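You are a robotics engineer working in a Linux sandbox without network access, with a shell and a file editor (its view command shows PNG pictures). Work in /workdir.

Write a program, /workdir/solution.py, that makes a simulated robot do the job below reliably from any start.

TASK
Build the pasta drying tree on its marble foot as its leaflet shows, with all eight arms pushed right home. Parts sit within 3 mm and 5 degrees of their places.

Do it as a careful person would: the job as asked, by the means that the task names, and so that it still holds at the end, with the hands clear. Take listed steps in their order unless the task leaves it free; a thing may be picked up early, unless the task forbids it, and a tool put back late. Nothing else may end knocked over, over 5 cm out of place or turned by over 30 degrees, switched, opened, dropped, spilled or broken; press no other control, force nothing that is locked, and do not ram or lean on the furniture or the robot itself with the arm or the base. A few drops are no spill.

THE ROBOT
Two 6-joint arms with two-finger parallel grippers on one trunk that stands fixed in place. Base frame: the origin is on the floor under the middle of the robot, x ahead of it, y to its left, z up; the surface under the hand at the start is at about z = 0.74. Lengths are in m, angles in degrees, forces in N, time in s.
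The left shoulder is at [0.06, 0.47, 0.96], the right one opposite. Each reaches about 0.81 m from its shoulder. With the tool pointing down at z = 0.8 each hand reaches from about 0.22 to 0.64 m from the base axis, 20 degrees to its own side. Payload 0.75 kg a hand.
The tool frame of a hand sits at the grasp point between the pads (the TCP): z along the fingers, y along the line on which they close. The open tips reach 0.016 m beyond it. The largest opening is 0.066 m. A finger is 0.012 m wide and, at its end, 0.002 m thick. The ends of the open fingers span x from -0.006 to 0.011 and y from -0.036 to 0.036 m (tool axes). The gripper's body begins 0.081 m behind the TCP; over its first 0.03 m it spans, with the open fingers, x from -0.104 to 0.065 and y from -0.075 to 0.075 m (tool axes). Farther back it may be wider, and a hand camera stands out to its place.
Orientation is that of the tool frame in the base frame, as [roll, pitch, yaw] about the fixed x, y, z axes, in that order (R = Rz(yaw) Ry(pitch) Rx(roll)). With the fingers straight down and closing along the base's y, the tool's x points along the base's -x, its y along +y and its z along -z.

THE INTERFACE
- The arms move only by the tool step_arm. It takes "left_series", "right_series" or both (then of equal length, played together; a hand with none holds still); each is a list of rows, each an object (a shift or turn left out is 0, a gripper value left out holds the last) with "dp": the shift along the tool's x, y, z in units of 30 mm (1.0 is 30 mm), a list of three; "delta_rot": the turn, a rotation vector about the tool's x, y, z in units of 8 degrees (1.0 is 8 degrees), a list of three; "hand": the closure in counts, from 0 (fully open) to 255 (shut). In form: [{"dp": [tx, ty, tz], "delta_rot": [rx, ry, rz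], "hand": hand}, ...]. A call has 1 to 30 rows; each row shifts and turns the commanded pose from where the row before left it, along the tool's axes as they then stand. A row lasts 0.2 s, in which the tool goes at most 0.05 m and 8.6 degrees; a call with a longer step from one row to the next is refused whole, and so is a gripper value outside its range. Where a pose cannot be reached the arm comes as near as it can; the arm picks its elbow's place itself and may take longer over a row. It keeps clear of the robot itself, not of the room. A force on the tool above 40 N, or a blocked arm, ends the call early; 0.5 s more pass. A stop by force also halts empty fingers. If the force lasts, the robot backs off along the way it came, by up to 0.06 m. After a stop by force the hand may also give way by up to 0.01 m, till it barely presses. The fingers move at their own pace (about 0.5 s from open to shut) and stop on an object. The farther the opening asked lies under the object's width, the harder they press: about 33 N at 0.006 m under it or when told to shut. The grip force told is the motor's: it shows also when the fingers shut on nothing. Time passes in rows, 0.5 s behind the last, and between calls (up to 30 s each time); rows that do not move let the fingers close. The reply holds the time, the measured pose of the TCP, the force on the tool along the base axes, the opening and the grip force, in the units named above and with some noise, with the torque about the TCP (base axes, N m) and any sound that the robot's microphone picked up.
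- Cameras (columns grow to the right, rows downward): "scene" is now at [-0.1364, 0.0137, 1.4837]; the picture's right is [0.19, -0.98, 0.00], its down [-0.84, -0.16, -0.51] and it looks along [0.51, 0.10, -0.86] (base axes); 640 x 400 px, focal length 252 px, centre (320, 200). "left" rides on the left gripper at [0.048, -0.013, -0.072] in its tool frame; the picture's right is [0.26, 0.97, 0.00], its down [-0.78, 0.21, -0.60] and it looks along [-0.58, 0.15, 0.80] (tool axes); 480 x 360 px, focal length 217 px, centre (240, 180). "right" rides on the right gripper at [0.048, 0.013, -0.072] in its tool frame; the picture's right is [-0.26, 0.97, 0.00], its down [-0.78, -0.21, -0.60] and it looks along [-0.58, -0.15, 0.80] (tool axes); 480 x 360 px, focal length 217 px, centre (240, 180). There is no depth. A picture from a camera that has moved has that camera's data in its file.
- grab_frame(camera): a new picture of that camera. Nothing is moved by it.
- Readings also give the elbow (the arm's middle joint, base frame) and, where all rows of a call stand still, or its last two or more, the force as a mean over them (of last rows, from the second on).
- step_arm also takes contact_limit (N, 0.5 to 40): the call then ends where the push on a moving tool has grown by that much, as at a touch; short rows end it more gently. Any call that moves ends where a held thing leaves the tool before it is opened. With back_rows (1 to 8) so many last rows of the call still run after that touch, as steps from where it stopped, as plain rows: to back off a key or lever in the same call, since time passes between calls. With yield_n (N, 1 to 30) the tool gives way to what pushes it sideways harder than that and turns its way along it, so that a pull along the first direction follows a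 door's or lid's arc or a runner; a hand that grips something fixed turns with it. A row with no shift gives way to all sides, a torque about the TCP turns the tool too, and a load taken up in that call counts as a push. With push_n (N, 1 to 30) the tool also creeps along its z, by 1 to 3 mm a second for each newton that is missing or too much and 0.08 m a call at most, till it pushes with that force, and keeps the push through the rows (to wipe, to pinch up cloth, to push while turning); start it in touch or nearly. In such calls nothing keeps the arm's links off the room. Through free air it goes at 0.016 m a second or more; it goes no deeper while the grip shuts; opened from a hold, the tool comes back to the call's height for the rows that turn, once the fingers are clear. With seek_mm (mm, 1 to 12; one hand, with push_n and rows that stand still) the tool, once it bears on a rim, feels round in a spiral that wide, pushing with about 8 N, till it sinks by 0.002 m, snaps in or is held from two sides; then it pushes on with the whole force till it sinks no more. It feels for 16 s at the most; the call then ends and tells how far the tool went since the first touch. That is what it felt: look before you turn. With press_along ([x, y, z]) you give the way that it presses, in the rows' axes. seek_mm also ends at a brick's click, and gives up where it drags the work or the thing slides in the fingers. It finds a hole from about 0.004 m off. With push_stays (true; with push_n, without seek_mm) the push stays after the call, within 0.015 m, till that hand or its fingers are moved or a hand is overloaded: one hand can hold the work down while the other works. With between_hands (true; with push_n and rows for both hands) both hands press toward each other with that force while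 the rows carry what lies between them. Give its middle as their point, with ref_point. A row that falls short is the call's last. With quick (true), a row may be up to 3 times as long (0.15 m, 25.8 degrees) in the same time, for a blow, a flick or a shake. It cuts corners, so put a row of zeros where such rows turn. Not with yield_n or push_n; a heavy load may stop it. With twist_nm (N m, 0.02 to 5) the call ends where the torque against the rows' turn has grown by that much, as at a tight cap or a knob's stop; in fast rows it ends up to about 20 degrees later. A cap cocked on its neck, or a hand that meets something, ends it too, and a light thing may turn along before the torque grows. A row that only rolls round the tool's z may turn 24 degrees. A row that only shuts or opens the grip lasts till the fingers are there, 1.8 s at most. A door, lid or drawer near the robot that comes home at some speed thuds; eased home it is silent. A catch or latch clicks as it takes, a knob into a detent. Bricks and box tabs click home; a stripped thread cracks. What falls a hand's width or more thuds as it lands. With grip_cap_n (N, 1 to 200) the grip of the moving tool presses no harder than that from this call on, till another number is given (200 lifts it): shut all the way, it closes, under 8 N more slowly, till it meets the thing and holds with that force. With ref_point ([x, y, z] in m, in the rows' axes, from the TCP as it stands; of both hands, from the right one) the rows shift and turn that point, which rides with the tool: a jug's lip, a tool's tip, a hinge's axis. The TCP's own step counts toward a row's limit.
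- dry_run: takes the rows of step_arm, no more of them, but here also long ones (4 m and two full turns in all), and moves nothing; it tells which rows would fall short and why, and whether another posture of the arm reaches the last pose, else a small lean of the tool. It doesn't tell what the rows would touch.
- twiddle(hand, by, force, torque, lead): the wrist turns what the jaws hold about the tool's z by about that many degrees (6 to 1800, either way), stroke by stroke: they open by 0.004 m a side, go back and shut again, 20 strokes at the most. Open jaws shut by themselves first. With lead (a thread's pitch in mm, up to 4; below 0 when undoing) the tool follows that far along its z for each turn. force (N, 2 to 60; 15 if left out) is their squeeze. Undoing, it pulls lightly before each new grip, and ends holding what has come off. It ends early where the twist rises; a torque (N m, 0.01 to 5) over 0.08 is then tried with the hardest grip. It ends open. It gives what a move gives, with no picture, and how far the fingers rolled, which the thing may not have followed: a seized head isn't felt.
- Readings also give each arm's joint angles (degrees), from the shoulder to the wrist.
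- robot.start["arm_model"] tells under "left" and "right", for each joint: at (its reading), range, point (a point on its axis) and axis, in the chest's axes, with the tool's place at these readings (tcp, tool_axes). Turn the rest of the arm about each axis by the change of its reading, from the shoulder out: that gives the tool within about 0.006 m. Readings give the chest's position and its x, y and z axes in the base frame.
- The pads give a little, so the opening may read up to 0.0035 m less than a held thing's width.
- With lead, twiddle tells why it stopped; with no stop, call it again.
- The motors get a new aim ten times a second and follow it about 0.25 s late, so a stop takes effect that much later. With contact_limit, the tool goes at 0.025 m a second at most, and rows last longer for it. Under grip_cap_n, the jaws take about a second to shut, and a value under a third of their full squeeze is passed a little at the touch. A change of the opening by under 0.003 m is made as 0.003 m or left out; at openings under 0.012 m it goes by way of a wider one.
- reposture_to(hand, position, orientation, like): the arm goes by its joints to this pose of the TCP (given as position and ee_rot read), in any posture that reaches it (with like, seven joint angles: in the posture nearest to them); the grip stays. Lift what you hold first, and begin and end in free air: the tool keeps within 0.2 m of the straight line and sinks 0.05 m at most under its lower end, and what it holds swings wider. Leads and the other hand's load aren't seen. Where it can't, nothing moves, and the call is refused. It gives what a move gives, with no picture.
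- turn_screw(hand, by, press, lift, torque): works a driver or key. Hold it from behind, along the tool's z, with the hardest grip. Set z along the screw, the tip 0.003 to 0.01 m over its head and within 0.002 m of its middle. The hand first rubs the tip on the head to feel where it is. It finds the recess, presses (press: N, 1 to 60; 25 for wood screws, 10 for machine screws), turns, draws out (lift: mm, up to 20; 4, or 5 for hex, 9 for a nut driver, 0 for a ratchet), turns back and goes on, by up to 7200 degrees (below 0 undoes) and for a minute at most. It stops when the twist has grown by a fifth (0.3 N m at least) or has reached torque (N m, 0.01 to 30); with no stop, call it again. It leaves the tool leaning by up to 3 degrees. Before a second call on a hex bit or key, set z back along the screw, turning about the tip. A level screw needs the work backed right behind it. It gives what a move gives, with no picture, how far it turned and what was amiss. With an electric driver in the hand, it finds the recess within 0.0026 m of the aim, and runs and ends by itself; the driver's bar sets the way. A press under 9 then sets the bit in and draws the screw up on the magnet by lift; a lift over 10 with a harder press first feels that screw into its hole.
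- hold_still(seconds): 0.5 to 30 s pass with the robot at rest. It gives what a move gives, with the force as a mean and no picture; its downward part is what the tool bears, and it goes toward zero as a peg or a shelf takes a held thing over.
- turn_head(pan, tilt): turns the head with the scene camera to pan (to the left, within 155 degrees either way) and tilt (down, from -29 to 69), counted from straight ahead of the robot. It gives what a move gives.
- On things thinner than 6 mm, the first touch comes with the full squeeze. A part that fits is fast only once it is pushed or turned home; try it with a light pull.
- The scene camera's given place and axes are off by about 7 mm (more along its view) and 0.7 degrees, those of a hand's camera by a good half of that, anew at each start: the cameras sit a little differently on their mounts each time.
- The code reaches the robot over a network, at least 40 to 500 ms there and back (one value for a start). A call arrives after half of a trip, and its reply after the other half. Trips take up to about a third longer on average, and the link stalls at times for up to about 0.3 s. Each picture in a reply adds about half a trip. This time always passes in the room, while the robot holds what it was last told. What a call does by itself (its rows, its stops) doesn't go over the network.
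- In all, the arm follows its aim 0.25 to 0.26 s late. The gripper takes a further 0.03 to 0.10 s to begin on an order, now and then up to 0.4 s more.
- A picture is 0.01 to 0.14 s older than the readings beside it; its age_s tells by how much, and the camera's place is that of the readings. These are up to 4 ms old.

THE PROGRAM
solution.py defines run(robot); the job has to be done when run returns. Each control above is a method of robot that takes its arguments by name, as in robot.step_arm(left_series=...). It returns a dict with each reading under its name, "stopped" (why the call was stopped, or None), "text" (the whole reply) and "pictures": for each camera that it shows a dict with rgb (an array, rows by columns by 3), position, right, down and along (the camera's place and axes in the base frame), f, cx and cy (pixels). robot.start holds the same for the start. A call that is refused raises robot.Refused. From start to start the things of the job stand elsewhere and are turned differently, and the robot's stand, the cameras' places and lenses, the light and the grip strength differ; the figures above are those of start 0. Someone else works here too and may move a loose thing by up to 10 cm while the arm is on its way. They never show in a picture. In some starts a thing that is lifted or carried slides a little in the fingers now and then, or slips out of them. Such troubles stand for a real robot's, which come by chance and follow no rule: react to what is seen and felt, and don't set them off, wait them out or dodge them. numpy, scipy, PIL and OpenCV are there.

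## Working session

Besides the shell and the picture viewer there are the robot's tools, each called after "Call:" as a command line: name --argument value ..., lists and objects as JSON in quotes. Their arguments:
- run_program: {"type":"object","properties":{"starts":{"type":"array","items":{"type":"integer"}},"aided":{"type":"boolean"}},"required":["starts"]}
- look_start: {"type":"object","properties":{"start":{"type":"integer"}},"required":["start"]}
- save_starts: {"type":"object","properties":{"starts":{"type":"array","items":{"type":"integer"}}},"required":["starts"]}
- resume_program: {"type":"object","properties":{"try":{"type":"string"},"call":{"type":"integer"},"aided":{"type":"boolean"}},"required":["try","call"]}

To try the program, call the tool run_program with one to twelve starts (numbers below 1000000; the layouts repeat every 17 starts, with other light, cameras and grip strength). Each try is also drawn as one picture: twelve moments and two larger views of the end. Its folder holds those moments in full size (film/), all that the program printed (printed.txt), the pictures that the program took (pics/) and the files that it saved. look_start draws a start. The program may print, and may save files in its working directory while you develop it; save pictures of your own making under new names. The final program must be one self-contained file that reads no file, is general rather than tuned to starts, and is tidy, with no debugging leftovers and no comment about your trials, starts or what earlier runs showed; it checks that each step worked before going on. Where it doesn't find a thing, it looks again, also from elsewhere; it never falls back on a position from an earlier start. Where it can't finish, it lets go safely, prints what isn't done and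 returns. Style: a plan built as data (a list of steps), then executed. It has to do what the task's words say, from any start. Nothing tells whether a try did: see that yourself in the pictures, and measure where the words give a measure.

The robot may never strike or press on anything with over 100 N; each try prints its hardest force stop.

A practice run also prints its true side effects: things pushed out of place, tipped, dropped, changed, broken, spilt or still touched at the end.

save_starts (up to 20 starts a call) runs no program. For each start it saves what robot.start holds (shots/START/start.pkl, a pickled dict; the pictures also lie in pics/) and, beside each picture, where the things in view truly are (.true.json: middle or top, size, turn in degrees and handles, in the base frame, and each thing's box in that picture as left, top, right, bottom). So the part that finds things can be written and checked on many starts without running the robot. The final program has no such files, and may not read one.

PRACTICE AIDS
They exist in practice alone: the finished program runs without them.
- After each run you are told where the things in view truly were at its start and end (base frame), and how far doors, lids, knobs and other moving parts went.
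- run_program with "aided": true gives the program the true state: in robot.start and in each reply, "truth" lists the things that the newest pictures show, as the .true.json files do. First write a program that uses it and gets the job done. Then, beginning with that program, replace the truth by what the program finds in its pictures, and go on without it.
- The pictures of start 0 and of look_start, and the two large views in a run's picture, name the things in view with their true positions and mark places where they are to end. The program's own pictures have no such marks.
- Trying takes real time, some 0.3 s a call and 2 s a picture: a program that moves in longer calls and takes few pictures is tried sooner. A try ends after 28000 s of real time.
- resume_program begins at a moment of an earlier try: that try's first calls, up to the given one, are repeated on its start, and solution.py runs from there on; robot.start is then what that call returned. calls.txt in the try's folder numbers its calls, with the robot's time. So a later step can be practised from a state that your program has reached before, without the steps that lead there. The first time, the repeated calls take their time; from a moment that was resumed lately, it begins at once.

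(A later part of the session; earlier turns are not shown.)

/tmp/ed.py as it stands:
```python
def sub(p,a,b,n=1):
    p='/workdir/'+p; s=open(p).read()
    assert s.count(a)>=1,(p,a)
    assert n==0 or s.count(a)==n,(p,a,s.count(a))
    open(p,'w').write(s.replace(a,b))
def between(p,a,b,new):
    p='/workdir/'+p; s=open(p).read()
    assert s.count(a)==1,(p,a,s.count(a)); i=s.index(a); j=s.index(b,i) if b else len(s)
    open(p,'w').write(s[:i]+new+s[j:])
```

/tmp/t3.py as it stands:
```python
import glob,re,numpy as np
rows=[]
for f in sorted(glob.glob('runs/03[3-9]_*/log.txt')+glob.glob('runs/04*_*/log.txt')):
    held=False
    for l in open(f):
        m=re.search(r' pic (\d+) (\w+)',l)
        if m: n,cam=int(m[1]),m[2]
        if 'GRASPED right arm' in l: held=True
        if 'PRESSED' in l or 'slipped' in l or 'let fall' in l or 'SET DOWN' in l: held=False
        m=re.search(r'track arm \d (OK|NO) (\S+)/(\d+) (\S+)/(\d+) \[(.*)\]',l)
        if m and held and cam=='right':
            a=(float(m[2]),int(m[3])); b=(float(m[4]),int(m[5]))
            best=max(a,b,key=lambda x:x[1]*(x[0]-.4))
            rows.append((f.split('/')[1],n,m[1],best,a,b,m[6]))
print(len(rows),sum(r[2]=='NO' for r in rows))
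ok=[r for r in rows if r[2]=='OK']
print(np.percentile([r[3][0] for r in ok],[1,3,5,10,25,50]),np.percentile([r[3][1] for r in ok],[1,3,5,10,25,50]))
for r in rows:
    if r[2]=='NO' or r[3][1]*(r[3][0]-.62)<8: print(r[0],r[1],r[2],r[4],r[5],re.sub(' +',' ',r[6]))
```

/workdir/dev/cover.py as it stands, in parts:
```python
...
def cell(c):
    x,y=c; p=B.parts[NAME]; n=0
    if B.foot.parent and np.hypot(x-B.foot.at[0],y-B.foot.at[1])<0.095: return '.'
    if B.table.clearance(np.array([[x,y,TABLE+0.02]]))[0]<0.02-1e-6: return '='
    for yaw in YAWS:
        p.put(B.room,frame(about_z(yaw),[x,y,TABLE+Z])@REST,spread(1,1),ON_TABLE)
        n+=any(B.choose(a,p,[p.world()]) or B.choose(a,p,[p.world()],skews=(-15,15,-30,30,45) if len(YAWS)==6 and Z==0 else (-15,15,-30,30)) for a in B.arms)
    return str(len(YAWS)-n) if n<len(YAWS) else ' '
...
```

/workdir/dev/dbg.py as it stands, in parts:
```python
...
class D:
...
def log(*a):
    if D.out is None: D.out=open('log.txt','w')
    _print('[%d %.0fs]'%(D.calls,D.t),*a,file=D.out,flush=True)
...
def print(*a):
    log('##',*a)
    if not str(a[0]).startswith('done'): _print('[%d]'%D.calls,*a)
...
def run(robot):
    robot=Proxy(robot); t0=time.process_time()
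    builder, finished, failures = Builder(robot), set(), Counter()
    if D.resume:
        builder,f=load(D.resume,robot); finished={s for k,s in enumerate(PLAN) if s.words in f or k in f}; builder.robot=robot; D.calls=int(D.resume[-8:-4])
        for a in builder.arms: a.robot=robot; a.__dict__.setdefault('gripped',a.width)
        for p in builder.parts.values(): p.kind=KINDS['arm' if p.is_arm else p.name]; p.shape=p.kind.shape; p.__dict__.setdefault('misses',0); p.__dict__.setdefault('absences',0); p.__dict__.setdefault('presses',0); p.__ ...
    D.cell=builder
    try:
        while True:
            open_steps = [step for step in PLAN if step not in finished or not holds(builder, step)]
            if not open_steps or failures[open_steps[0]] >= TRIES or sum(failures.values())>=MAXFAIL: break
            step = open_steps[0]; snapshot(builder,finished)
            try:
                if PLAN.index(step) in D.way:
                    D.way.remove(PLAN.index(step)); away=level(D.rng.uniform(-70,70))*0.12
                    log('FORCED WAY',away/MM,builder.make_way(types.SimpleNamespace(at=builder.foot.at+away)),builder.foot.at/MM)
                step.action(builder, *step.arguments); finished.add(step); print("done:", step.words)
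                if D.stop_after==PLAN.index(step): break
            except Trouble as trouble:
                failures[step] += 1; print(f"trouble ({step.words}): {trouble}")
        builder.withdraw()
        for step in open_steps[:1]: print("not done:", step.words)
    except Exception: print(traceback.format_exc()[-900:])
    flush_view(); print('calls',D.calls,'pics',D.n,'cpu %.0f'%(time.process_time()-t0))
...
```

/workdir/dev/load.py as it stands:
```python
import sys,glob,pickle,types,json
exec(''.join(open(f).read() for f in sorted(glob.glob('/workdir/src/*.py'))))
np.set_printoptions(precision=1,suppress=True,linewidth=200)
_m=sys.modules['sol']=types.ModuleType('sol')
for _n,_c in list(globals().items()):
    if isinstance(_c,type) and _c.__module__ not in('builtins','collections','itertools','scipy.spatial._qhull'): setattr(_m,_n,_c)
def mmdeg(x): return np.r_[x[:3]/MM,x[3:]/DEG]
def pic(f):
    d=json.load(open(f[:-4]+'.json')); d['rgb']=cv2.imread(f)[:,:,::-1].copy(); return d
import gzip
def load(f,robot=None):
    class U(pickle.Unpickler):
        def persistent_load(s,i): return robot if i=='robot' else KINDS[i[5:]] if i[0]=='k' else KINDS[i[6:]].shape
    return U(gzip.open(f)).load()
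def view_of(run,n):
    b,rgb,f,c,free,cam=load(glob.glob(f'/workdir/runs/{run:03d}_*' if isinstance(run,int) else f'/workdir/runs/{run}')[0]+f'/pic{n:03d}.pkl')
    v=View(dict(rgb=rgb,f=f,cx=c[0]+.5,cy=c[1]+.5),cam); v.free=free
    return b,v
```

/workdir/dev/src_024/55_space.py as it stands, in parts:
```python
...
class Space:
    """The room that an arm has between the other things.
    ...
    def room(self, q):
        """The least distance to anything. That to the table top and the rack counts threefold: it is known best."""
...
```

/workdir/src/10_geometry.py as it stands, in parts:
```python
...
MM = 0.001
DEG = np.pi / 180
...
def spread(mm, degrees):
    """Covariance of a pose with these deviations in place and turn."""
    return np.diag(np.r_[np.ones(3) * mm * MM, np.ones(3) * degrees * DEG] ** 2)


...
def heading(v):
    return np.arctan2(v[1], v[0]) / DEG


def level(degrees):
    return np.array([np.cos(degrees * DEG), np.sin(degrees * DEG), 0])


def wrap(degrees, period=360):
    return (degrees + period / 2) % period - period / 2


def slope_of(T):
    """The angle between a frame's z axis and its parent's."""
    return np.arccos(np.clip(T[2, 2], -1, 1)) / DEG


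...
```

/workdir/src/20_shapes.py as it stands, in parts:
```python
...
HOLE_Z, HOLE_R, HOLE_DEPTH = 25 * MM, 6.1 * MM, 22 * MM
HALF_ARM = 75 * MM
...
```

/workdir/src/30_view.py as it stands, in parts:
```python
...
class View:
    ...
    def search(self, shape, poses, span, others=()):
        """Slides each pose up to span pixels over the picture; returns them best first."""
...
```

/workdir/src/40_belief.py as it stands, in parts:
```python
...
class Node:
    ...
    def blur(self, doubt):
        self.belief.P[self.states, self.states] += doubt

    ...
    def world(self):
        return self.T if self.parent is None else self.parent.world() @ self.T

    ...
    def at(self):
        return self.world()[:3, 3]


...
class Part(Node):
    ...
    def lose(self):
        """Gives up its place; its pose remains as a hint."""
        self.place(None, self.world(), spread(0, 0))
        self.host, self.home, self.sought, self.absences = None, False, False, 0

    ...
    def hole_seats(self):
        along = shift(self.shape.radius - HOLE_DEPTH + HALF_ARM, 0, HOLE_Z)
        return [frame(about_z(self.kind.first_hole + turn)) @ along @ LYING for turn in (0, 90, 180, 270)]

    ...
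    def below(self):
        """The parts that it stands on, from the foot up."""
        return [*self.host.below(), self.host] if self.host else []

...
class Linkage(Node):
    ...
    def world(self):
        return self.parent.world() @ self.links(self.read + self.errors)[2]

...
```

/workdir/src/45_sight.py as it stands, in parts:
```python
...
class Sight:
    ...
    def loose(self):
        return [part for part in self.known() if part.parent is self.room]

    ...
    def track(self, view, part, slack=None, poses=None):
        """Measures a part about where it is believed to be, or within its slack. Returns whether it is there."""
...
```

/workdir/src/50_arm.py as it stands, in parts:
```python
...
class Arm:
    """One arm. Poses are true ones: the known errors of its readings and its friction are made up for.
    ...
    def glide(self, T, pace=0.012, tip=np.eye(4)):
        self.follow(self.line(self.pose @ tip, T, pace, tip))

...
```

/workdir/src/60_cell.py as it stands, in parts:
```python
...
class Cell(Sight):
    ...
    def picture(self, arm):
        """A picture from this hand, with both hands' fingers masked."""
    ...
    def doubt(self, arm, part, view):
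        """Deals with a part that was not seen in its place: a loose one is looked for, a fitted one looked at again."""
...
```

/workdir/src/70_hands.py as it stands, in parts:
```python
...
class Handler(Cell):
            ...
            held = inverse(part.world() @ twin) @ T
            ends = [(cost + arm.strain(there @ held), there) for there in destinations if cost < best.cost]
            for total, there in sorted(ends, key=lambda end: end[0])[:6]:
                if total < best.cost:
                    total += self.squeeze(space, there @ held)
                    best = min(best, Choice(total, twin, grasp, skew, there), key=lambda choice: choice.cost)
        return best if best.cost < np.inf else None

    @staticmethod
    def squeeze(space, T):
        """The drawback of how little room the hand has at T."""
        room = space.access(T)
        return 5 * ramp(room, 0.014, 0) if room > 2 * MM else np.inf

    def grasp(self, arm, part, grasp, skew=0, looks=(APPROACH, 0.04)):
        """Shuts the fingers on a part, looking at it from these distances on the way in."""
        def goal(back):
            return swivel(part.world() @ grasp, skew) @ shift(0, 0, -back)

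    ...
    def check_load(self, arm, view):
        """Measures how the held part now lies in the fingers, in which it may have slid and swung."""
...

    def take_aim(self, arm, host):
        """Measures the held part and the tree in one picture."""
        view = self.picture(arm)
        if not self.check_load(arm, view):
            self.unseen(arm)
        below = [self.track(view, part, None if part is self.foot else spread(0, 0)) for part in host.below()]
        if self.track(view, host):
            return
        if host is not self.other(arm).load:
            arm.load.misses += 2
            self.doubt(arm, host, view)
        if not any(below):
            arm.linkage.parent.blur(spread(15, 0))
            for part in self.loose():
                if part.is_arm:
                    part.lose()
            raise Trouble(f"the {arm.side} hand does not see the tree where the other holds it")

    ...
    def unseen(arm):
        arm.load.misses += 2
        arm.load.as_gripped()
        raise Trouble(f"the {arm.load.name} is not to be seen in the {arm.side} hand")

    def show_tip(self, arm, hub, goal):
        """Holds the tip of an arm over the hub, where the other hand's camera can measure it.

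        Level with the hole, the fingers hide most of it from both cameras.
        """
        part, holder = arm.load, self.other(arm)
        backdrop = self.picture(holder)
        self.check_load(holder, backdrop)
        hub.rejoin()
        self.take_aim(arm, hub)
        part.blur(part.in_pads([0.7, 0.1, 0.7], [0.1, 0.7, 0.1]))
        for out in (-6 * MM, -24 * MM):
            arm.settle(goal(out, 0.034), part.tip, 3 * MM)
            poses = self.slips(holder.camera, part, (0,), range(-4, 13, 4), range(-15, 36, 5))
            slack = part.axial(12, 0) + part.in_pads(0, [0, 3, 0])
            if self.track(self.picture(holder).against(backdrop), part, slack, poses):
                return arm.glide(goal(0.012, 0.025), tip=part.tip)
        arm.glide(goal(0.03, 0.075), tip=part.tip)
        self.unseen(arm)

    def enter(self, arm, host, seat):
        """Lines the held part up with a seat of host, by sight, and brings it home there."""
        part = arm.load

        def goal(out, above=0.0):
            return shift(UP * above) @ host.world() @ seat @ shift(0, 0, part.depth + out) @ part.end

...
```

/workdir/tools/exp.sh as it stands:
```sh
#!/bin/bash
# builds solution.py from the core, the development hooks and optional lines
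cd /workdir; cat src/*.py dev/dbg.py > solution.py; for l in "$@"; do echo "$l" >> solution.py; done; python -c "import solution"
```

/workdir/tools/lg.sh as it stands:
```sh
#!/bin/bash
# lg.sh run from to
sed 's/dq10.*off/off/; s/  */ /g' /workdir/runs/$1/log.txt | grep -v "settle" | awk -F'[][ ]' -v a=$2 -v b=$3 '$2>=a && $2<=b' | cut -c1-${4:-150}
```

```bash
cd /workdir && cat > /tmp/allno.py <<'E'
import glob,re,collections
tot=0;bad=[]
for f in sorted(glob.glob('runs/0[23][0-9]_*/log.txt')+glob.glob('runs/04*_*/log.txt')):
    L=[l for l in open(f) if 'settle' not in l]; state=None
    for i,l in enumerate(L):
        if 'GRASPED right arm' in l: state='held'
        if 'push right' in l or 'SET DOWN' in l or 'slipped' in l or 'let fall' in l: state=None
        m=re.search(r' pic (\d+) right',l)
        if m and state=='held':
            t=[]
            for k in L[i+1:i+9]:
                x=re.search(r'track (foot|column|dark hub|spacer|teal hub|arm \d) (OK|NO)',k)
                if not x: break
                t.append((x[1],x[2]))
            if t and any(x[0].startswith('arm') and x[1]=='OK' for x in t):
                tot+=1
                if not any(x[1]=='OK' and not x[0].startswith('arm') for x in t): bad.append((f.split('/')[1],m[1]))
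print(tot,[b for b in bad if b[0]!='040_start235'])
E
python /tmp/allno.py; tools/lg.sh 040_start253 562 600 170
```

```text
1264 [('020_start1', '103'), ('020_start1', '105'), ('020_start9', '37'), ('020_start9', '39'), ('020_start9', '41'), ('020_start9', '43'), ('020_start9', '45'), ('020_start9', '47'), ('020_start9', '49'), ('020_start9', '51'), ('020_start9', '53'), ('020_start9', '55'), ('025_start34', '50'), ('026_start51', '36'), ('026_start51', '37'), ('026_start51', '41'), ('026_start51', '42'), ('026_start51', '46'), ('026_start51', '47'), ('026_start52', '41'), ('026_start52', '42'), ('026_start52', '46'), ('026_start52', '47'), ('026_start53', '36'), ('026_start53', '37'), ('026_start53', '41'), ('026_start53', '42'), ('026_start54', '36'), ('026_start54', '37'), ('026_start54', '41'), ('026_start54', '42'), ('026_start54', '46'), ('026_start54', '47'), ('026_start55', '31'), ('026_start55', '32'), ('026_start55', '36'), ('026_start55', '37'), ('026_start55', '41'), ('026_start55', '42'), ('026_start56', '38'), ('026_start56', '39'), ('026_start57', '38'), ('026_start57', '39'), ('026_start57', '43'), ('026_start57', '44'), ('026_start57', '48'), ('026_start57', '49'), ('026_start58', '39'), ('026_start58', '40'), ('026_start58', '44'), ('026_start58', '45'), ('026_start58', '49'), ('026_start58', '50'), ('026_start59', '34'), ('026_start59', '35'), ('026_start59', '39'), ('026_start59', '40'), ('026_start59', '44'), ('026_start59', '45'), ('026_start61', '40'), ('026_start61', '41'), ('026_start63', '51'), ('026_start63', '52'), ('026_start63', '56'), ('026_start63', '57'), ('026_start63', '61'), ('026_start63', '62')]
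[564 1278s] GRASPED right arm 1 (0,) w 8.6 tilt 25 [ 1.2 0.1 -1.1 0. -0.1 0.1] q [ 24. 63. 44. -18. 81. 106.]
[567 1287s] pic 127 left
[567 1287s] track teal hub OK 0.96/181 0.96/181 [ 0.1 0.1 0. 0.1 -0.1 0.1]
[568 1287s] pic 128 right
[568 1287s] track arm 1 OK 0.98/59 0.95/60 [ 0.8 0.1 -0.6 1.1 -1.2 0.5]
[568 1287s] track foot OK 0.80/45 [-1.2 -1.2 -0.6 -0. 0.1 -0.3]
[568 1287s] track column NO 0.59/92 0.59/92 [425.1 -9.6 765.3]
[568 1287s] track dark hub OK 0.83/135 [ 0.4 0.1 -0.3 -0. -0.3 5.1]
[568 1287s] track spacer OK 0.97/31 [-0.5 0.3 0.3 -0.1 -0.1 -0.7]
[570 1292s] pic 129 left
[570 1292s] track arm 1 OK 0.93/45 0.93/45 [-0.4 -0.4 0.6 -0.4 0.5 -0.1]
[574 1298s] pic 130 right
[574 1298s] track arm 1 OK 1.00/60 1.00/60 [ 0.3 0. -0.5 0.1 -0.1 -0.1]
[574 1298s] track foot OK 0.71/41 0.71/42 [0.1 0.7 0.4 0.1 0. 0.1]
[574 1298s] track column OK 0.96/142 [-0.2 0.7 -0.2 0.1 0.1 4.1]
[574 1298s] track dark hub NO 0.93/14 [425.9 -9.3 895.2]
[579 1307s] push right [-3.5 -0.3 -0.9 -0.3 0.2 -0.1] F [-14.9 -18.7 -6.4] other [3.2 2.3 0.2] off [ 1. -3.7 22.7]
[580 1312s] rock right [-1.5 -1. -2.2 -0.4 0.4 -0.2] F [-12.3 -17.3 -7.3] other [0.4 0.2 0.3] off [ 2. -2. 22.2]
[582 1316s] ## trouble (push arm 4 of 4 home in the teal hub): the arm 1 does not go into its fit
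[584 1319s] pic 131 left
[584 1319s] track teal hub OK 0.96/181 0.96/181 [-0. -0. -0. -0. 0. 0.]
[585 1319s] pic 132 right
[585 1319s] track arm 1 OK 0.73/60 1.00/59 [ 0.1 -0.3 1.1 2.4 -2.6 -0.7]
[585 1319s] track foot OK 0.77/43 0.77/43 [ 0.5 0.3 0.6 0.1 -0.1 -0. ]
[585 1319s] track column OK 0.97/126 [ 0.1 0.2 -0.1 0.1 0.1 -0.4]
[585 1319s] track dark hub OK 0.83/131 [ 0.4 0. 0.2 0.1 -0. 0. ]
[585 1319s] track spacer OK 0.97/29 [-0. 0.1 0.1 -0.1 -0.1 0.2]
[588 1325s] pic 133 left
[588 1325s] track arm 1 OK 0.96/46 0.96/46 [ 0. -0.2 0.9 -0.1 0.1 -0. ]
[591 1330s] pic 134 right
[591 1330s] track arm 1 OK 1.00/59 1.00/59 [ 0. -0. -0.5 -0. -0. 0.1]
[591 1330s] track foot NO 0.66/41 0.63/41 [426.1 -8.6 739.3]
[591 1330s] track column OK 0.84/154 [ 0.6 1.6 1. 0.2 -0.2 0.1]
[596 1339s] push right [-4. -1.7 -1.6 -0.2 0.4 -0.2] F [-15. -17.5 -5.3] other [2.6 2.2 0.1] off [ 0.6 -1.8 23.6]
[597 1344s] rock right [-2.3 -1.9 -1.8 -0.1 0.4 -0.2] F [-13.8 -18.5 -6.2] other [0.7 0.2 0.5] off [ 1.4 -1.1 23.1]
[599 1348s] ## trouble (push arm 4 of 4 home in the teal hub): the arm 1 does not go into its fit
```

```bash
cd /workdir && python - <<'E'
import sys; sys.path.insert(0,'tools')
from ed import sub,between
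between('src/70_hands.py','    def take_aim(self','    @staticmethod\n    def unseen','''    def take_aim(self, arm, host):
        """Measures the held part and the tree in one picture. Returns whether any of the tree was seen."""
        view = self.picture(arm)
        if not self.check_load(arm, view):
            self.unseen(arm)
        seen = [self.track(view, part, None if part in (self.foot, host) else spread(0, 0))
                for part in (*host.below(), host)]
        if not seen[-1] and host is not self.other(arm).load:
            arm.load.misses += 2
            self.doubt(arm, host, view)
        return any(seen)

''')
sub('src/70_hands.py',"""        self.take_aim(arm, hub)
        part.blur""","""        tree_seen = self.take_aim(arm, hub)
        part.blur""")
sub('src/70_hands.py',"""        arm.glide(goal(0.03, 0.075), tip=part.tip)
        self.unseen(arm)
""","""        arm.glide(goal(0.03, 0.075), tip=part.tip)
        if not tree_seen:  # neither camera sees what the other hand holds, so the hands have lost each other
            arm.linkage.parent.blur(spread(15, 0))
            for other in self.loose():
                if other.is_arm:
                    other.lose()
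        self.unseen(arm)
""")
E
cat tools/ins.py; cat > tools/aim.py <<'E'
# true offset of a dowel's tip from its hole at the last picture before the push, against the believed one
exec(open('/workdir/dev/load.py').read())
import re,os
def truth_axis(t):
    y,k=t['yaw']*DEG,t['tilt']*DEG
    return y,k
rows=[]
for d in sorted(sum((glob.glob(f'/workdir/runs/{a}*') for a in sys.argv[1:]),[])):
    if not os.path.exists(d+'/log.txt'): continue
    L=[l for l in open(d+'/log.txt') if 'settle' not in l]; last=None; pushing=False
    for i,l in enumerate(L):
        m=re.search(r' pic (\d+) (\w+)',l)
        if m and not pushing: last=int(m[1])
        if 'push right' in l and not pushing and 'off [' in l:
            pushing=True; first=last; rocked='rock' in L[i+1]
        if pushing and ('PRESSED' in l or '##' in l):
            pushing=False; ok='PRESSED' in l
            if not os.path.exists(d+'/truth%03d.json'%first): continue
            b,v=view_of(os.path.basename(d),first); p=b.right.load; hub=b.left.load
            if p is None or hub is None or p.host: continue
            T=json.load(open(d+'/truth%03d.json'%first))
            H=[t for t in T if t['name']==hub.name]; 
            for k in (1,2):
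                H=H or [t for t in json.load(open(d+'/truth%03d.json'%(first-k))) if t['name']==hub.name]
            if not H: continue
            H=H[0]; hc=np.array(H['centre'])
            A=[t for t in T if t['name']=='drying arm' and np.linalg.norm(np.array(t['centre'])-p.at)<0.04]
            if not A: continue
            A=A[0]; c=np.array(A['centre']); out=p.world()[:3,2]
            hz=hc[2]-0.0255+HOLE_Z
            yaw=heading(out)+wrap(A['yaw']-heading(out),90)
            s=max(hub.hole_seats(),key=lambda s:(hub.world()@s)[:3,2]@out); S=hub.world()@s
            hy=heading(S[:3,2])+wrap(H['yaw']-heading(S[:3,2]),45)
            side=level(hy+90)
            true_side=(c-HALF_ARM*level(yaw)-hc)@side
            bt=(p.world()@p.end)[:3,3]; bel_side=(bt-S[:3,3])@level(heading(S[:3,2])+90); bel_up=bt[2]-(S@p.end)[2,3]
            tl=A['tilt']-90; ft=A.get('foot_top_z',[0,0])
            rows.append((os.path.basename(d),first,ok,rocked,(true_side-bel_side)/MM,(c[2]-hz-(p.at[2]-S[2,3]))/MM,abs(tl),slope_of(p.world())-90,(np.linalg.norm((c-hc)[:2])-np.linalg.norm((p.at-hub.at)[:2]))/MM,yaw-hy))
for r in rows:
    if not r[2] or r[3]: print('%s %d ok=%d rock=%d side %.1f mid-up %.1f |tilt| %d beltilt %.1f out %.1f yaw %.0f'%r)
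a=np.array([r[2:] for r in rows],float); np.set_printoptions(precision=2)
print(len(a),'mean',a.mean(0),'sd',a.std(0))
E
export OMP_NUM_THREADS=1 OPENBLAS_NUM_THREADS=1; python tools/aim.py 040 | grep -v start235; python tools/aim.py 038 037 036 | tail -30
```

```text
import sys,re,glob,numpy as np
np.set_printoptions(precision=1,suppress=True)
def nums(s): return np.array([float(x) for x in re.findall(r'-?\d+\.?\d*',s)])
for d in sorted(glob.glob('/workdir/runs/%s*'%sys.argv[1])):
    L=open(d+'/log.txt').read().split('\n'); out=[]; first=True; tips=[]; cal=[l.split('True')[-1] for l in L if 'calibrate' in l]; seq=''; last=None; cam=None; P=[]
    for l in L:
        if ' pic ' in l: cam=l.split()[-1]
        if cam=='left' and 'track arm' in l: tips.append(re.findall(r'(\d\.\d\d)/',l)[-1][1:] if ' OK ' in l else 'no')
        if ('push right' in l or 'rock right' in l) and l.rstrip()[-1]==']' and 'off' in l:
            o=nums(l.split('off')[-1]); seq+=('r' if 'rock' in l else '')+('%.0f'%o[2] if 'rock' not in l else '')+' '
        if 'PRESSED arm' in l: P.append(nums(l.split('[')[-1])); out.append(seq.replace(' r ','r').strip()); seq=''
        if 'arm' in l and 'does not go' in l: out.append(seq.replace(' r ','r').strip()+' X'); seq=''
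    print(d[-11:],cal,'\n   ',' | '.join(out),'\n    tips',' '.join(tips),'pressed',np.mean(P,0) if P else '')
040_start228 45 ok=1 rock=1 side -3.4 mid-up -1.6 |tilt| 1 beltilt 0.4 out 0.3 yaw 2
040_start228 66 ok=1 rock=1 side -15.5 mid-up -1.1 |tilt| 1 beltilt 1.2 out -0.5 yaw 12
040_start228 76 ok=1 rock=1 side 47.1 mid-up -0.8 |tilt| 1 beltilt 0.4 out 0.4 yaw -37
040_start228 99 ok=1 rock=1 side 32.9 mid-up -0.2 |tilt| 1 beltilt 0.1 out 0.6 yaw -27
040_start228 109 ok=1 rock=1 side -29.4 mid-up -0.1 |tilt| 0 beltilt -0.0 out 0.1 yaw 23
040_start229 98 ok=1 rock=1 side 32.8 mid-up 0.3 |tilt| 1 beltilt -0.3 out 1.2 yaw -25
040_start230 66 ok=1 rock=1 side 6.5 mid-up -0.3 |tilt| 0 beltilt 0.4 out 0.9 yaw -5
040_start230 96 ok=0 rock=1 side -21.6 mid-up 0.1 |tilt| 0 beltilt 0.4 out 1.7 yaw 18
040_start230 100 ok=1 rock=1 side 3.1 mid-up -0.1 |tilt| 0 beltilt 0.7 out -0.4 yaw -2
040_start230 134 ok=1 rock=1 side -6.4 mid-up 0.4 |tilt| 0 beltilt 0.1 out -0.1 yaw 6
040_start230 144 ok=0 rock=1 side -33.0 mid-up 0.8 |tilt| 0 beltilt 0.5 out 0.2 yaw 27
040_start230 158 ok=1 rock=1 side 26.8 mid-up -0.2 |tilt| 0 beltilt 0.1 out 0.5 yaw -21
040_start231 64 ok=0 rock=1 side -10.4 mid-up -0.7 |tilt| 1 beltilt 0.5 out 0.1 yaw 7
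040_start231 122 ok=1 rock=1 side -23.1 mid-up 1.3 |tilt| 1 beltilt 0.1 out -0.6 yaw 16
040_start232 40 ok=1 rock=1 side -9.9 mid-up -1.7 |tilt| 1 beltilt 0.3 out 0.2 yaw 8
040_start232 50 ok=1 rock=1 side -27.0 mid-up -0.3 |tilt| 0 beltilt 0.2 out 0.5 yaw 22
040_start232 60 ok=1 rock=1 side 46.0 mid-up -0.8 |tilt| 1 beltilt 0.3 out 0.3 yaw -39
040_start234 52 ok=1 rock=1 side -34.3 mid-up -1.6 |tilt| 0 beltilt 0.5 out -0.7 yaw 28
040_start234 115 ok=1 rock=1 side 52.5 mid-up -0.1 |tilt| 0 beltilt 0.2 out -0.2 yaw -44
040_start234 125 ok=0 rock=1 side -50.2 mid-up 0.3 |tilt| 0 beltilt 0.0 out -1.3 yaw 42
040_start234 129 ok=1 rock=1 side 25.9 mid-up 1.2 |tilt| 1 beltilt -0.1 out -0.5 yaw -20
040_start236 55 ok=1 rock=1 side 18.8 mid-up -0.8 |tilt| 0 beltilt 0.7 out 1.0 yaw -13
040_start238 49 ok=1 rock=1 side 10.9 mid-up -2.0 |tilt| 1 beltilt 0.7 out 1.8 yaw -5
040_start253 47 ok=1 rock=1 side -13.8 mid-up -0.4 |tilt| 0 beltilt 0.3 out 0.9 yaw 11
040_start253 57 ok=1 rock=1 side 34.7 mid-up -0.1 |tilt| 0 beltilt 0.0 out 0.5 yaw -26
040_start253 67 ok=1 rock=1 side 25.4 mid-up 0.6 |tilt| 1 beltilt -0.2 out 0.1 yaw -19
040_start253 77 ok=1 rock=1 side -44.0 mid-up 0.7 |tilt| 1 beltilt -0.2 out -0.7 yaw 37
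040_start253 130 ok=0 rock=1 side -53.6 mid-up 0.3 |tilt| 0 beltilt 0.3 out -1.1 yaw 45
040_start253 134 ok=0 rock=1 side -9.2 mid-up -0.0 |tilt| 0 beltilt 0.4 out -1.9 yaw 7
99 mean [ 0.85  0.33 -2.    0.5   0.3   0.24 -0.94  3.63] sd [ 0.36  0.47 29.35  2.96  0.46  0.38  3.24 23.67]
038_start215 95 ok=1 rock=1 side -0.2 mid-up -0.8 |tilt| 0 beltilt 0.6 out -0.3 yaw 0
038_start215 105 ok=1 rock=1 side -6.1 mid-up -1.0 |tilt| 0 beltilt 0.5 out -0.7 yaw 4
038_start215 138 ok=1 rock=1 side 29.2 mid-up 0.1 |tilt| 1 beltilt -0.3 out -0.8 yaw -24
038_start215 148 ok=1 rock=1 side 21.2 mid-up 0.5 |tilt| 0 beltilt -0.2 out 0.1 yaw -17
038_start215 159 ok=1 rock=1 side 27.2 mid-up -2.0 |tilt| 0 beltilt -0.1 out -0.3 yaw -22
038_start216 74 ok=1 rock=1 side -20.1 mid-up -0.4 |tilt| 1 beltilt 0.3 out 1.8 yaw 15
038_start216 152 ok=1 rock=1 side -4.5 mid-up 0.2 |tilt| 1 beltilt -0.1 out 0.4 yaw 3
038_start216 162 ok=1 rock=1 side -45.7 mid-up 0.8 |tilt| 1 beltilt -0.4 out -0.5 yaw 37
038_start217 56 ok=1 rock=1 side -0.0 mid-up -0.7 |tilt| 0 beltilt 0.5 out -0.6 yaw 0
038_start217 66 ok=1 rock=1 side -27.7 mid-up -1.4 |tilt| 0 beltilt 0.9 out 0.1 yaw 23
038_start217 99 ok=1 rock=1 side -15.2 mid-up -0.1 |tilt| 0 beltilt -0.3 out -0.6 yaw 12
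038_start218 168 ok=0 rock=1 side -4.0 mid-up -0.5 |tilt| 0 beltilt 0.4 out -1.1 yaw 4
038_start218 172 ok=1 rock=1 side 37.9 mid-up 0.6 |tilt| 1 beltilt -0.0 out 0.9 yaw -29
038_start219 48 ok=1 rock=1 side 14.6 mid-up -1.3 |tilt| 0 beltilt 0.5 out 0.7 yaw -12
038_start219 65 ok=0 rock=0 side 5.4 mid-up -3.3 |tilt| 0 beltilt 1.0 out 8.9 yaw 2
038_start219 71 ok=0 rock=0 side 5.8 mid-up 5.0 |tilt| 4 beltilt -3.1 out 2.0 yaw -4
038_start219 77 ok=0 rock=1 side 10.0 mid-up 4.3 |tilt| 7 beltilt -3.3 out 1.5 yaw -7
038_start219 81 ok=0 rock=1 side 7.1 mid-up 4.8 |tilt| 5 beltilt -3.3 out 0.1 yaw -5
038_start219 111 ok=1 rock=1 side -13.8 mid-up -0.8 |tilt| 0 beltilt 0.3 out -0.4 yaw 9
038_start219 152 ok=1 rock=1 side -0.5 mid-up -2.2 |tilt| 0 beltilt 0.4 out -1.3 yaw -0
038_start219 174 ok=0 rock=0 side 15.7 mid-up 0.7 |tilt| 1 beltilt -0.1 out -8.9 yaw -12
038_start220 48 ok=1 rock=1 side -48.9 mid-up 0.4 |tilt| 1 beltilt 0.5 out 0.1 yaw 41
038_start220 58 ok=1 rock=1 side 30.7 mid-up 0.4 |tilt| 1 beltilt 0.0 out 0.0 yaw -23
038_start220 131 ok=1 rock=1 side 1.1 mid-up 0.1 |tilt| 1 beltilt -0.0 out -0.5 yaw -2
038_start222 40 ok=1 rock=1 side -11.7 mid-up -0.6 |tilt| 0 beltilt 0.4 out 1.0 yaw 8
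038_start222 108 ok=1 rock=1 side -4.8 mid-up 0.2 |tilt| 3 beltilt -0.6 out 0.2 yaw 5
038_start222 137 ok=1 rock=1 side -0.4 mid-up 0.6 |tilt| 0 beltilt -0.7 out -0.9 yaw 1
038_start227 107 ok=1 rock=1 side -33.6 mid-up 1.5 |tilt| 1 beltilt -0.9 out 0.4 yaw 26
038_start227 120 ok=1 rock=1 side -0.4 mid-up -0.6 |tilt| 0 beltilt -0.4 out -1.0 yaw -1
190 mean [ 0.88  0.35 -1.35 -0.08  0.61  0.06 -0.02  1.18] sd [ 0.33  0.48 25.27  1.43  1.34  1.02  2.11 20.39]
```

```bash
cd /workdir && sed -i "s/p.__dict__.setdefault('sought',False)/p.__dict__.setdefault('sought',False); p.__dict__.setdefault('gripped',p.T)/" dev/dbg.py && ls runs/040_start237/state* runs/040_start235/state* | tr '\n' ' '; tools/exp.sh "MAXFAIL=20" "D.resume='/workdir/runs/040_start237/state0386.pkl'" "D.stop_after=13"
```

```text
runs/040_start235/state0000.pkl runs/040_start235/state0024.pkl runs/040_start235/state0044.pkl runs/040_start235/state0103.pkl runs/040_start235/state0126.pkl runs/040_start235/state0150.pkl runs/040_start235/state0193.pkl runs/040_start235/state0214.pkl runs/040_start235/state0241.pkl runs/040_start235/state0263.pkl runs/040_start235/state0313.pkl runs/040_start235/state0333.pkl runs/040_start235/state0344.pkl runs/040_start235/state0380.pkl runs/040_start235/state0403.pkl runs/040_start237/state0000.pkl runs/040_start237/state0023.pkl runs/040_start237/state0061.pkl runs/040_start237/state0080.pkl runs/040_start237/state0108.pkl runs/040_start237/state0135.pkl runs/040_start237/state0177.pkl runs/040_start237/state0225.pkl runs/040_start237/state0271.pkl runs/040_start237/state0318.pkl runs/040_start237/state0325.pkl runs/040_start237/state0353.pkl runs/040_start237/state0384.pkl runs/040_start237/state0416.pkl runs/040_start237/state0425.pkl runs/040_start237/state0433.pkl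 runs/040_start237/state0441.pkl 
```

```bash
cd /workdir && tools/exp.sh "MAXFAIL=20" "D.resume='/workdir/runs/040_start237/state0384.pkl'" "D.stop_after=12"
```

```text
(no output)
```

Call:
resume_program --try "040_start237" --call 384 --aided true

```text
start 237: the program ran to its end; ended at 908 s after 71 calls; force stops 0; side effects: none; picture: runs/041_start237/film.png
truly, at the start (base frame, m): marble foot middle [0.446, 0.03, 0.76], turned 91.0 degrees; tall column middle [0.539, 0.313, 0.812], turned -162.0 degrees; dark hub middle [0.423, 0.214, 0.765], turned 167.0 degrees; short spacer middle [0.338, 0.171, 0.767], turned 78.0 degrees; teal hub middle [0.538, 0.204, 0.765], turned 109.0 degrees; ball finial middle [0.425, 0.326, 0.766], turned 158.0 degrees; drying arm middle [0.324, -0.3, 0.761], turned 0.0 degrees; drying arm middle [0.359, -0.297, 0.761], turned 0.0 degrees; drying arm middle [0.394, -0.294, 0.761], turned 0.0 degrees; drying arm middle [0.429, -0.291, 0.761], turned 0.0 degrees; drying arm middle [0.464, -0.288, 0.761], turned 0.0 degrees; drying arm middle [0.499, -0.285, 0.761], turned 0.0 degrees; drying arm middle [0.533, -0.282, 0.761], turned 0.0 degrees; drying arm middle [0.568, -0.279, 0.761], turned 0.0 degrees; arm rest middle [0.446, -0.29, 0.75], turned -85.0 degrees; leaflet middle [0.699, -0.22, 0.873], turned -90.0 degrees
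truly, at the end (base frame, m): marble foot middle [0.425, 0.016, 0.76], turned 133.0 degrees; tall column middle [0.425, 0.016, 0.838], turned 132.0 degrees; dark hub middle [0.425, 0.016, 0.921], turned 41.0 degrees; short spacer middle [0.425, 0.016, 0.959], turned 39.0 degrees; teal hub middle [0.425, 0.016, 0.997], turned 38.0 degrees; ball finial middle [0.425, 0.326, 0.766], turned 158.0 degrees; drying arm middle [0.419, -0.065, 0.919], turned 86.0 degrees; drying arm middle [0.506, 0.01, 0.919], turned 175.0 degrees; drying arm middle [0.431, 0.098, 0.919], turned -94.0 degrees; drying arm middle [0.344, 0.022, 0.919], turned -4.0 degrees; drying arm middle [0.36, -0.032, 0.995], turned 38.0 degrees; drying arm middle [0.505, -0.284, 0.761], turned -2.0 degrees; drying arm middle [0.541, -0.281, 0.761], turned 4.0 degrees; drying arm middle [0.575, -0.278, 0.761], turned 2.0 degrees
[427] trouble (push arm 1 of 4 home in the teal hub): the arm 5 does not go into its fit
[455] not done: push arm 1 of 4 home in the teal hub
[455] calls 455 pics 17 cpu 9
```

```bash
cd /workdir && tools/lg.sh 041_start237 384 460 170; python - <<'E'
import json,glob
for f in sorted(glob.glob('/workdir/runs/041_start237/truth*.json')):
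    for x in json.load(open(f)):
        if x['name']=='drying arm' and x['centre'][2]>0.93: print(f[-8:],x['centre'],x['tilt'])
E
```

```text
[386 776s] pic 1 left
[386 776s] track teal hub OK 0.94/254 [-0.1 -0.2 0.3 -0.1 -0. -0.1]
[386 776s] track spacer OK 0.97/29 [-0. -0. -0. -0. 0.1 -0. ]
[386 776s] truth foot [425, 12, 760] y175 t0 | column [425, 12, 838] y174 t0 | dark hub [425, 12, 921] y83 t0 | spacer [425, 12, 959] y83 t0 | teal hub [425, 12, 997] y83
[389 782s] GRASPED left teal hub () w 55.4 tilt 40 [ 0.7 0.1 0.4 0.1 -0.2 -0.1] q [-51. 20. 81. -3. 40. 3.]
[391 792s] TURNED -49 -47.6 F [-11.7 9.4 -2.3] [419.2 10.3 740.2]
[392 794s] TURNED 2 2.4 F [ 16.9 -11.3 6.9] [419.2 10.3 740.2]
[393 794s] pic 2 left
[393 794s] track teal hub OK 0.93/205 0.93/205 [ 0.4 0.6 0.4 0.1 -0.5 0.8]
[396 803s] pic 3 right
[396 803s] track arm 5 OK 0.99/150 [ 1.3 -0.3 -0.4 0.1 -0.1 0.1]
[398 806s] pic 4 right
[398 806s] track arm 5 OK 0.98/141 [ 0.3 0. 0.1 0.1 0. -0. ]
[401 811s] GRASPED right arm 5 (0,) w 8.6 tilt 35 [ 0.7 0. 0.1 -0. 0.2 -0. ] q [ 38. 50. 75. -27. 78. 139.]
[405 821s] pic 5 left
[405 821s] track teal hub OK 0.96/207 0.95/207 [-0. 0. 0. -0. -0. 0.1]
[406 821s] pic 6 right
[406 821s] track arm 5 OK 0.19/47 0.84/31 [ 3.8 3. -3.8 -8.6 11.2 0.3]
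[406 821s] track foot OK 1.00/31 [-4.5 -0.2 -2.2 -0.1 0.4 0.1]
[406 821s] track column OK 0.95/101 [ 0.5 -0.1 -0.3 0.1 0.2 5.4]
[406 821s] track dark hub OK 0.94/136 [-0.4 0.3 -0.8 -0.1 -0.8 2.1]
[406 821s] track spacer OK 0.93/44 [-0.1 0.2 0.3 -0.1 0. 0.2]
[406 821s] track teal hub OK 0.89/35 [ 0.2 -0.2 0. 0.1 0.1 -0.2]
[408 825s] pic 7 left
[408 825s] track arm 5 OK 0.71/41 0.71/42 [-3.4 -0.3 0.1 -0.2 -0.2 0.3]
[412 831s] pic 8 right
[412 831s] track arm 5 OK 0.74/39 0.79/39 [ 0.2 0.1 0.3 0.1 -0.1 -0.1]
[412 831s] track foot NO 1.00/14 [420.3 11.5 740.2]
[412 831s] track column OK 0.83/117 [-0.7 1.3 0.1 0.1 0.1 2.2]
[412 831s] track dark hub OK 0.92/129 [ 0.2 0. -0. 0.1 -0.3 0.2]
[412 831s] track spacer OK 1.00/25 [-0.1 -0. 0.6 -0.1 0. 0.1]
[417 839s] push right [-0.2 1.3 -0.4 -0. 0.2 0.2] F [ -7.3 -14. -3.8] other [-0. 0. 0.] off [ 0.1 -1. 15.4]
[418 840s] push right [ 1.2 -0.6 -0.3 0. 0.1 0. ] F [ -8.4 -12.5 -0.6] other [ 0. -0. 0.1] off [0.2 1.1 9.4]
[419 842s] push right [-3.9 0.8 -0.4 0.2 0.6 0. ] F [-16.9 -22.9 -0.8] other [ 7.3 6.4 -0.1] off [-0.5 -4. 8.3]
[420 847s] rock right [-3.2 -0.3 -1.3 -0. 0.6 0. ] F [-13. -21.9 -1.9] other [-0.9 -0.8 -0.2] off [-0.4 -2.2 7.3]
[421 847s] pic 9 right
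[421 847s] track arm 5 OK 0.75/32 0.79/33 [ 0.1 0.1 -0. 0.1 -0.1 -0.1]
[422 849s] push right [-4.6 -0.4 -0.8 -0.4 0.2 0. ] F [-17.9 -23. 1.6] other [3.6 2.9 0.7] off [ 1.2 -3.4 4.5]
[423 854s] rock right [-3.8 -0.7 -1.3 -0. 0.5 -0.1] F [-12.5 -21.4 -1.6] other [-1.1 -1.1 0. ] off [ 1.4 -2.6 2.5]
[424 855s] push right [-5.7 -0.4 -1.8 -0.1 0.5 0.1] F [-18.2 -23.7 0.5] other [1.2 1. 0.4] off [ 2.2 -4. 1.4]
[425 855s] pic 10 right
[425 855s] track arm 5 OK 0.39/31 0.84/32 [-5.6 -4.5 0.7 -0.5 0.5 -1. ]
[427 860s] ## trouble (push arm 1 of 4 home in the teal hub): the arm 5 does not go into its fit
[429 862s] pic 11 left
[429 862s] track teal hub OK 0.93/205 0.94/205 [0. 0.3 0.1 0.5 0. 0. ]
[430 862s] pic 12 right
[430 862s] track arm 5 OK 0.81/27 0.81/27 [-0.2 -0.1 0.1 -0.3 0.3 0.4]
[430 862s] track dark hub OK 0.90/152 [-1.5 1.7 -0.2 0.6 0.3 -0.4]
[430 862s] track spacer OK 0.94/52 [ 0.1 -0.3 -0.2 0.1 0.1 0.1]
[430 862s] track teal hub OK 0.87/119 [ 0.1 -0.3 1. -0.1 0. 0.1]
[432 866s] pic 13 left
[432 866s] track arm 5 OK 0.86/42 0.81/42 [-1.7 0.2 -0.2 -0.4 0.4 0.4]
[435 870s] pic 14 right
[435 870s] track arm 5 NO 0.63/38 0.65/37 [332.9 -56.5 996.6]
[435 870s] track arm 5 OK 0.63/38 0.82/33 [ -0.7 -1. -15.4 -7.5 9.6 0. ]
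[435 870s] track column OK 0.72/98 0.72/98 [-1.4 2.3 0.4 0.3 0.1 -0. ]
[435 870s] track dark hub OK 0.90/133 [ 0.1 0. -0.5 0.1 -0. -0.4]
[435 870s] track spacer OK 0.82/28 [ 0.1 -0.1 0. 0. 0. -0. ]
[435 870s] track teal hub OK 0.94/32 [-0.2 -0.4 0.8 -0.1 -0.1 0. ]
[438 874s] pic 15 right
[438 874s] track arm 5 OK 1.00/28 1.00/28 [ 0. -0.1 0. -0.2 -0.1 -0.1]
[438 874s] track dark hub OK 0.94/155 [ 0.5 0.4 0.8 0.3 -0.1 -0.5]
[438 874s] track spacer OK 0.89/47 [ 0. -0. 0.1 0. 0. 0. ]
[438 874s] track teal hub OK 1.00/34 [-0.2 -0.1 0.4 0. 0.1 0. ]
[443 883s] push right [-1.1 0. -1. -0.2 0.2 0.1] F [ -8.9 -12.9 -0.9] other [0. 0. 0.] off [ 0.1 -0.1 16.9]
[444 884s] push right [-1.2 0. -0.3 0. 0.1 0.1] F [ -7.8 -13.6 -1.8] other [0. 0. 0.] off [-0.3 -0. 10.9]
[445 886s] push right [-2.7 -1. -1.3 0.1 0.1 0. ] F [ -9. -15.2 -0.3] other [ 2.1 1.5 -0.2] off [ 0.4 -0.7 1.3]
[446 886s] pic 16 right
[446 886s] track arm 5 OK 0.61/28 1.00/30 [ 0. -0.1 0.2 0.1 -0.9 0.3]
[446 886s] track teal hub OK 1.00/38 [-0.2 0.2 0.2 -0. -0. 0.1]
[446 886s] PRESSED arm 5 [ 0.4 -0.4 1.3 -0. 0.7 0.3]
[450 892s] pic 17 right
[450 892s] track teal hub OK 0.94/101 [ 0.5 -0.8 -0.2 -0. -0.1 -0.2]
[450 892s] track arm 5 OK 0.93/58 [-1.1 1.1 0.3 -0.2 0. -1.3]
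[450 892s] PROUD arm 5 0.0 [ 1.7 -1.3 0. 1.1 1.6 0.2] foot [425, 16, 760] y133 t0 | column [424, 15, 839] y132 t1 | dark hub [424, 14, 922] y40 t1 | spacer [424, 13, 960]
[450 892s] ## done: push arm 1 of 4 home in the teal hub
[455 908s] ## not done: push arm 1 of 4 home in the teal hub
[455 908s] ## calls 455 pics 17 cpu 9
005.json [0.319, -0.07, 1.052] 117
006.json [0.319, -0.07, 1.053] 117
007.json [0.345, -0.05, 1.016] 103
008.json [0.338, -0.057, 0.982] 103
009.json [0.36, -0.037, 0.983] 104
010.json [0.363, -0.034, 0.982] 103
011.json [0.32, -0.07, 1.059] 103
012.json [0.32, -0.071, 1.059] 103
013.json [0.346, -0.049, 1.017] 103
014.json [0.338, -0.057, 0.982] 102
015.json [0.338, -0.054, 0.997] 90
016.json [0.361, -0.035, 0.998] 89
017.json [0.358, -0.035, 0.997] 88
```

```bash
cd /workdir && cat >> /tmp/t3.py <<'E'
print('low counts',[(r[0],r[1],r[3]) for r in ok if r[3][1]<47])
E
python /tmp/t3.py | tail -1; cat > /tmp/hook.py <<'E'
_play2=Arm.play
def play2(s,rows):
    if s.side=='right' and s.load and len(rows)>3 and D.calls<425:
        for k in range(0,len(rows),3):
            _play2(s,rows[k:k+3]); s.cell.picture(s)
            t=[x for x in D.truth if x['name']=='drying arm' and np.linalg.norm(np.array(x['centre'])-s.load.at)<0.04]
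            log('   CARRY',s.load.at/MM,(s.load.world()@s.load.end)[:3,3]/MM,'%.0f'%slope_of(s.load.world()),[(x['centre'],x['tilt']) for x in t],'room %.0f'%(Space(s.cell,s).room(s.linkage.read)/MM))
    else: _play2(s,rows)
Arm.play=play2
E
tools/exp.sh "MAXFAIL=1" "D.resume='/workdir/runs/040_start237/state0384.pkl'" "D.stop_after=12" "$(cat /tmp/hook.py)"
```

```text
low counts [('034_start32', 53, (0.91, 46)), ('034_start32', 63, (0.93, 44)), ('037_start207', 129, (0.76, 46)), ('038_start212', 58, (0.89, 45)), ('038_start215', 47, (0.9, 42)), ('038_start215', 126, (0.87, 45)), ('038_start215', 136, (0.96, 46)), ('038_start219', 150, (0.9, 40)), ('038_start219', 172, (0.96, 46)), ('038_start221', 94, (0.89, 44)), ('038_start222', 71, (0.93, 42)), ('038_start222', 73, (0.93, 46)), ('038_start222', 74, (0.89, 46)), ('040_start229', 63, (0.93, 43)), ('040_start229', 66, (0.84, 44)), ('040_start229', 116, (0.93, 46)), ('040_start230', 142, (0.98, 44)), ('040_start237', 93, (0.77, 35)), ('040_start237', 101, (0.71, 38)), ('040_start237', 105, (0.8, 40)), ('041_start237', 6, (0.84, 31)), ('041_start237', 8, (0.79, 39)), ('041_start237', 9, (0.79, 33)), ('041_start237', 10, (0.84, 32)), ('041_start237', 12, (0.81, 27)), ('041_start237', 14, (0.82, 33)), ('041_start237', 15, (1.0, 28)), ('041_start237', 16, (1.0, 30))]
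```

Call:
resume_program --try "040_start237" --call 384 --aided true

```text
start 237: the program ran to its end; ended at 873 s after 69 calls; force stops 0; side effects: none; picture: runs/042_start237/film.png
truly, at the start (base frame, m): marble foot middle [0.446, 0.03, 0.76], turned 91.0 degrees; tall column middle [0.539, 0.313, 0.812], turned -162.0 degrees; dark hub middle [0.423, 0.214, 0.765], turned 167.0 degrees; short spacer middle [0.338, 0.171, 0.767], turned 78.0 degrees; teal hub middle [0.538, 0.204, 0.765], turned 109.0 degrees; ball finial middle [0.425, 0.326, 0.766], turned 158.0 degrees; drying arm middle [0.324, -0.3, 0.761], turned 0.0 degrees; drying arm middle [0.359, -0.297, 0.761], turned 0.0 degrees; drying arm middle [0.394, -0.294, 0.761], turned 0.0 degrees; drying arm middle [0.429, -0.291, 0.761], turned 0.0 degrees; drying arm middle [0.464, -0.288, 0.761], turned 0.0 degrees; drying arm middle [0.499, -0.285, 0.761], turned 0.0 degrees; drying arm middle [0.533, -0.282, 0.761], turned 0.0 degrees; drying arm middle [0.568, -0.279, 0.761], turned 0.0 degrees; arm rest middle [0.446, -0.29, 0.75], turned -85.0 degrees; leaflet middle [0.699, -0.22, 0.873], turned -90.0 degrees
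truly, at the end (base frame, m): marble foot middle [0.424, 0.011, 0.76], turned 136.0 degrees; tall column middle [0.424, 0.011, 0.838], turned 134.0 degrees; dark hub middle [0.424, 0.011, 0.921], turned 43.0 degrees; short spacer middle [0.424, 0.011, 0.959], turned 42.0 degrees; teal hub middle [0.424, 0.011, 0.997], turned 41.0 degrees; ball finial middle [0.425, 0.326, 0.766], turned 158.0 degrees; drying arm middle [0.422, -0.07, 0.919], turned 90.0 degrees; drying arm middle [0.505, 0.008, 0.919], turned 178.0 degrees; drying arm middle [0.426, 0.093, 0.919], turned -92.0 degrees; drying arm middle [0.343, 0.013, 0.919], turned 2.0 degrees; drying arm middle [0.362, -0.041, 0.995], turned 41.0 degrees; drying arm middle [0.506, -0.283, 0.761], turned 9.0 degrees; drying arm middle [0.542, -0.281, 0.761], turned 11.0 degrees; drying arm middle [0.576, -0.277, 0.761], turned 6.0 degrees
[453] not done: push arm 1 of 4 home in the teal hub
[453] calls 453 pics 23 cpu 5
```

```bash
cd /workdir && tools/lg.sh 042_start237 395 430 170 | grep -v " pic "
```

```text
[397 805s] track arm 5 OK 0.98/150 [ 1.6 -0.1 -0.3 0.1 -0.2 0.1]
[399 807s] track arm 5 OK 0.99/141 [ 0.1 -0.3 -0.3 0. 0.1 -0. ]
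[402 813s] GRASPED right arm 5 (0,) w 8.6 tilt 35 [ 0.2 -0. 1.5 -0. 0. -0. ] q [ 38. 50. 75. -27. 78. 138.]
[404 814s] CARRY [ 465.3 -288.6 777.2] [ 471.5 -363.4 777.3] 90 [([0.471, -0.287, 0.777], 90)] room 14
[406 815s] CARRY [ 465.4 -288.5 789.5] [ 471.7 -363.3 789.6] 90 [([0.471, -0.287, 0.79], 90)] room 15
[408 817s] CARRY [ 465.5 -288.5 789.8] [ 471.5 -363.3 789.9] 90 [([0.471, -0.287, 0.79], 90)] room 16
[410 818s] CARRY [ 466.2 -286.9 830.6] [ 472. -361.6 830.1] 90 [([0.472, -0.286, 0.831], 90)] room 22
[412 820s] CARRY [ 426.2 -306.3 900.3] [ 432.2 -381. 900. ] 90 [([0.432, -0.305, 0.901], 90)] room 38
[414 821s] CARRY [ 394.2 -325. 938.3] [ 400.6 -399.7 938. ] 90 [([0.4, -0.324, 0.939], 90)] room 40
[416 823s] CARRY [ 397.1 -289.9 947. ] [ 425.3 -358.9 939.4] 84 [([0.403, -0.288, 0.948], 96)] room 40
[418 824s] CARRY [ 395.3 -250.3 959.4] [ 443.4 -306.4 946.3] 80 [([0.402, -0.248, 0.961], 100)] room 40
[420 826s] CARRY [ 389.9 -208.9 976.3] [ 453.2 -245.7 960.1] 78 [([0.396, -0.207, 0.978], 102)] room 40
[422 827s] CARRY [ 376. -168.3 996.3] [ 448. -182.6 980.9] 78 [([0.383, -0.166, 0.998], 102)] room 40
[424 829s] CARRY [ 357.2 -129. 1021.5] [ 430.6 -119.1 1010. ] 81 [([0.364, -0.127, 1.024], 99)] room 40
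[426 830s] CARRY [ 333.8 -93.5 1050.5] [ 401.1 -60.8 1045.5] 86 [([0.341, -0.092, 1.053], 93)] room 40
[428 832s] CARRY [ 312. -71. 1071.3] [ 371.5 -25.3 1071.1] 90 [([0.319, -0.07, 1.074], 90)] room 40
[430 833s] track teal hub OK 0.96/206 0.96/206 [-0. -0. 0. -0.1 0. 0. ]
```

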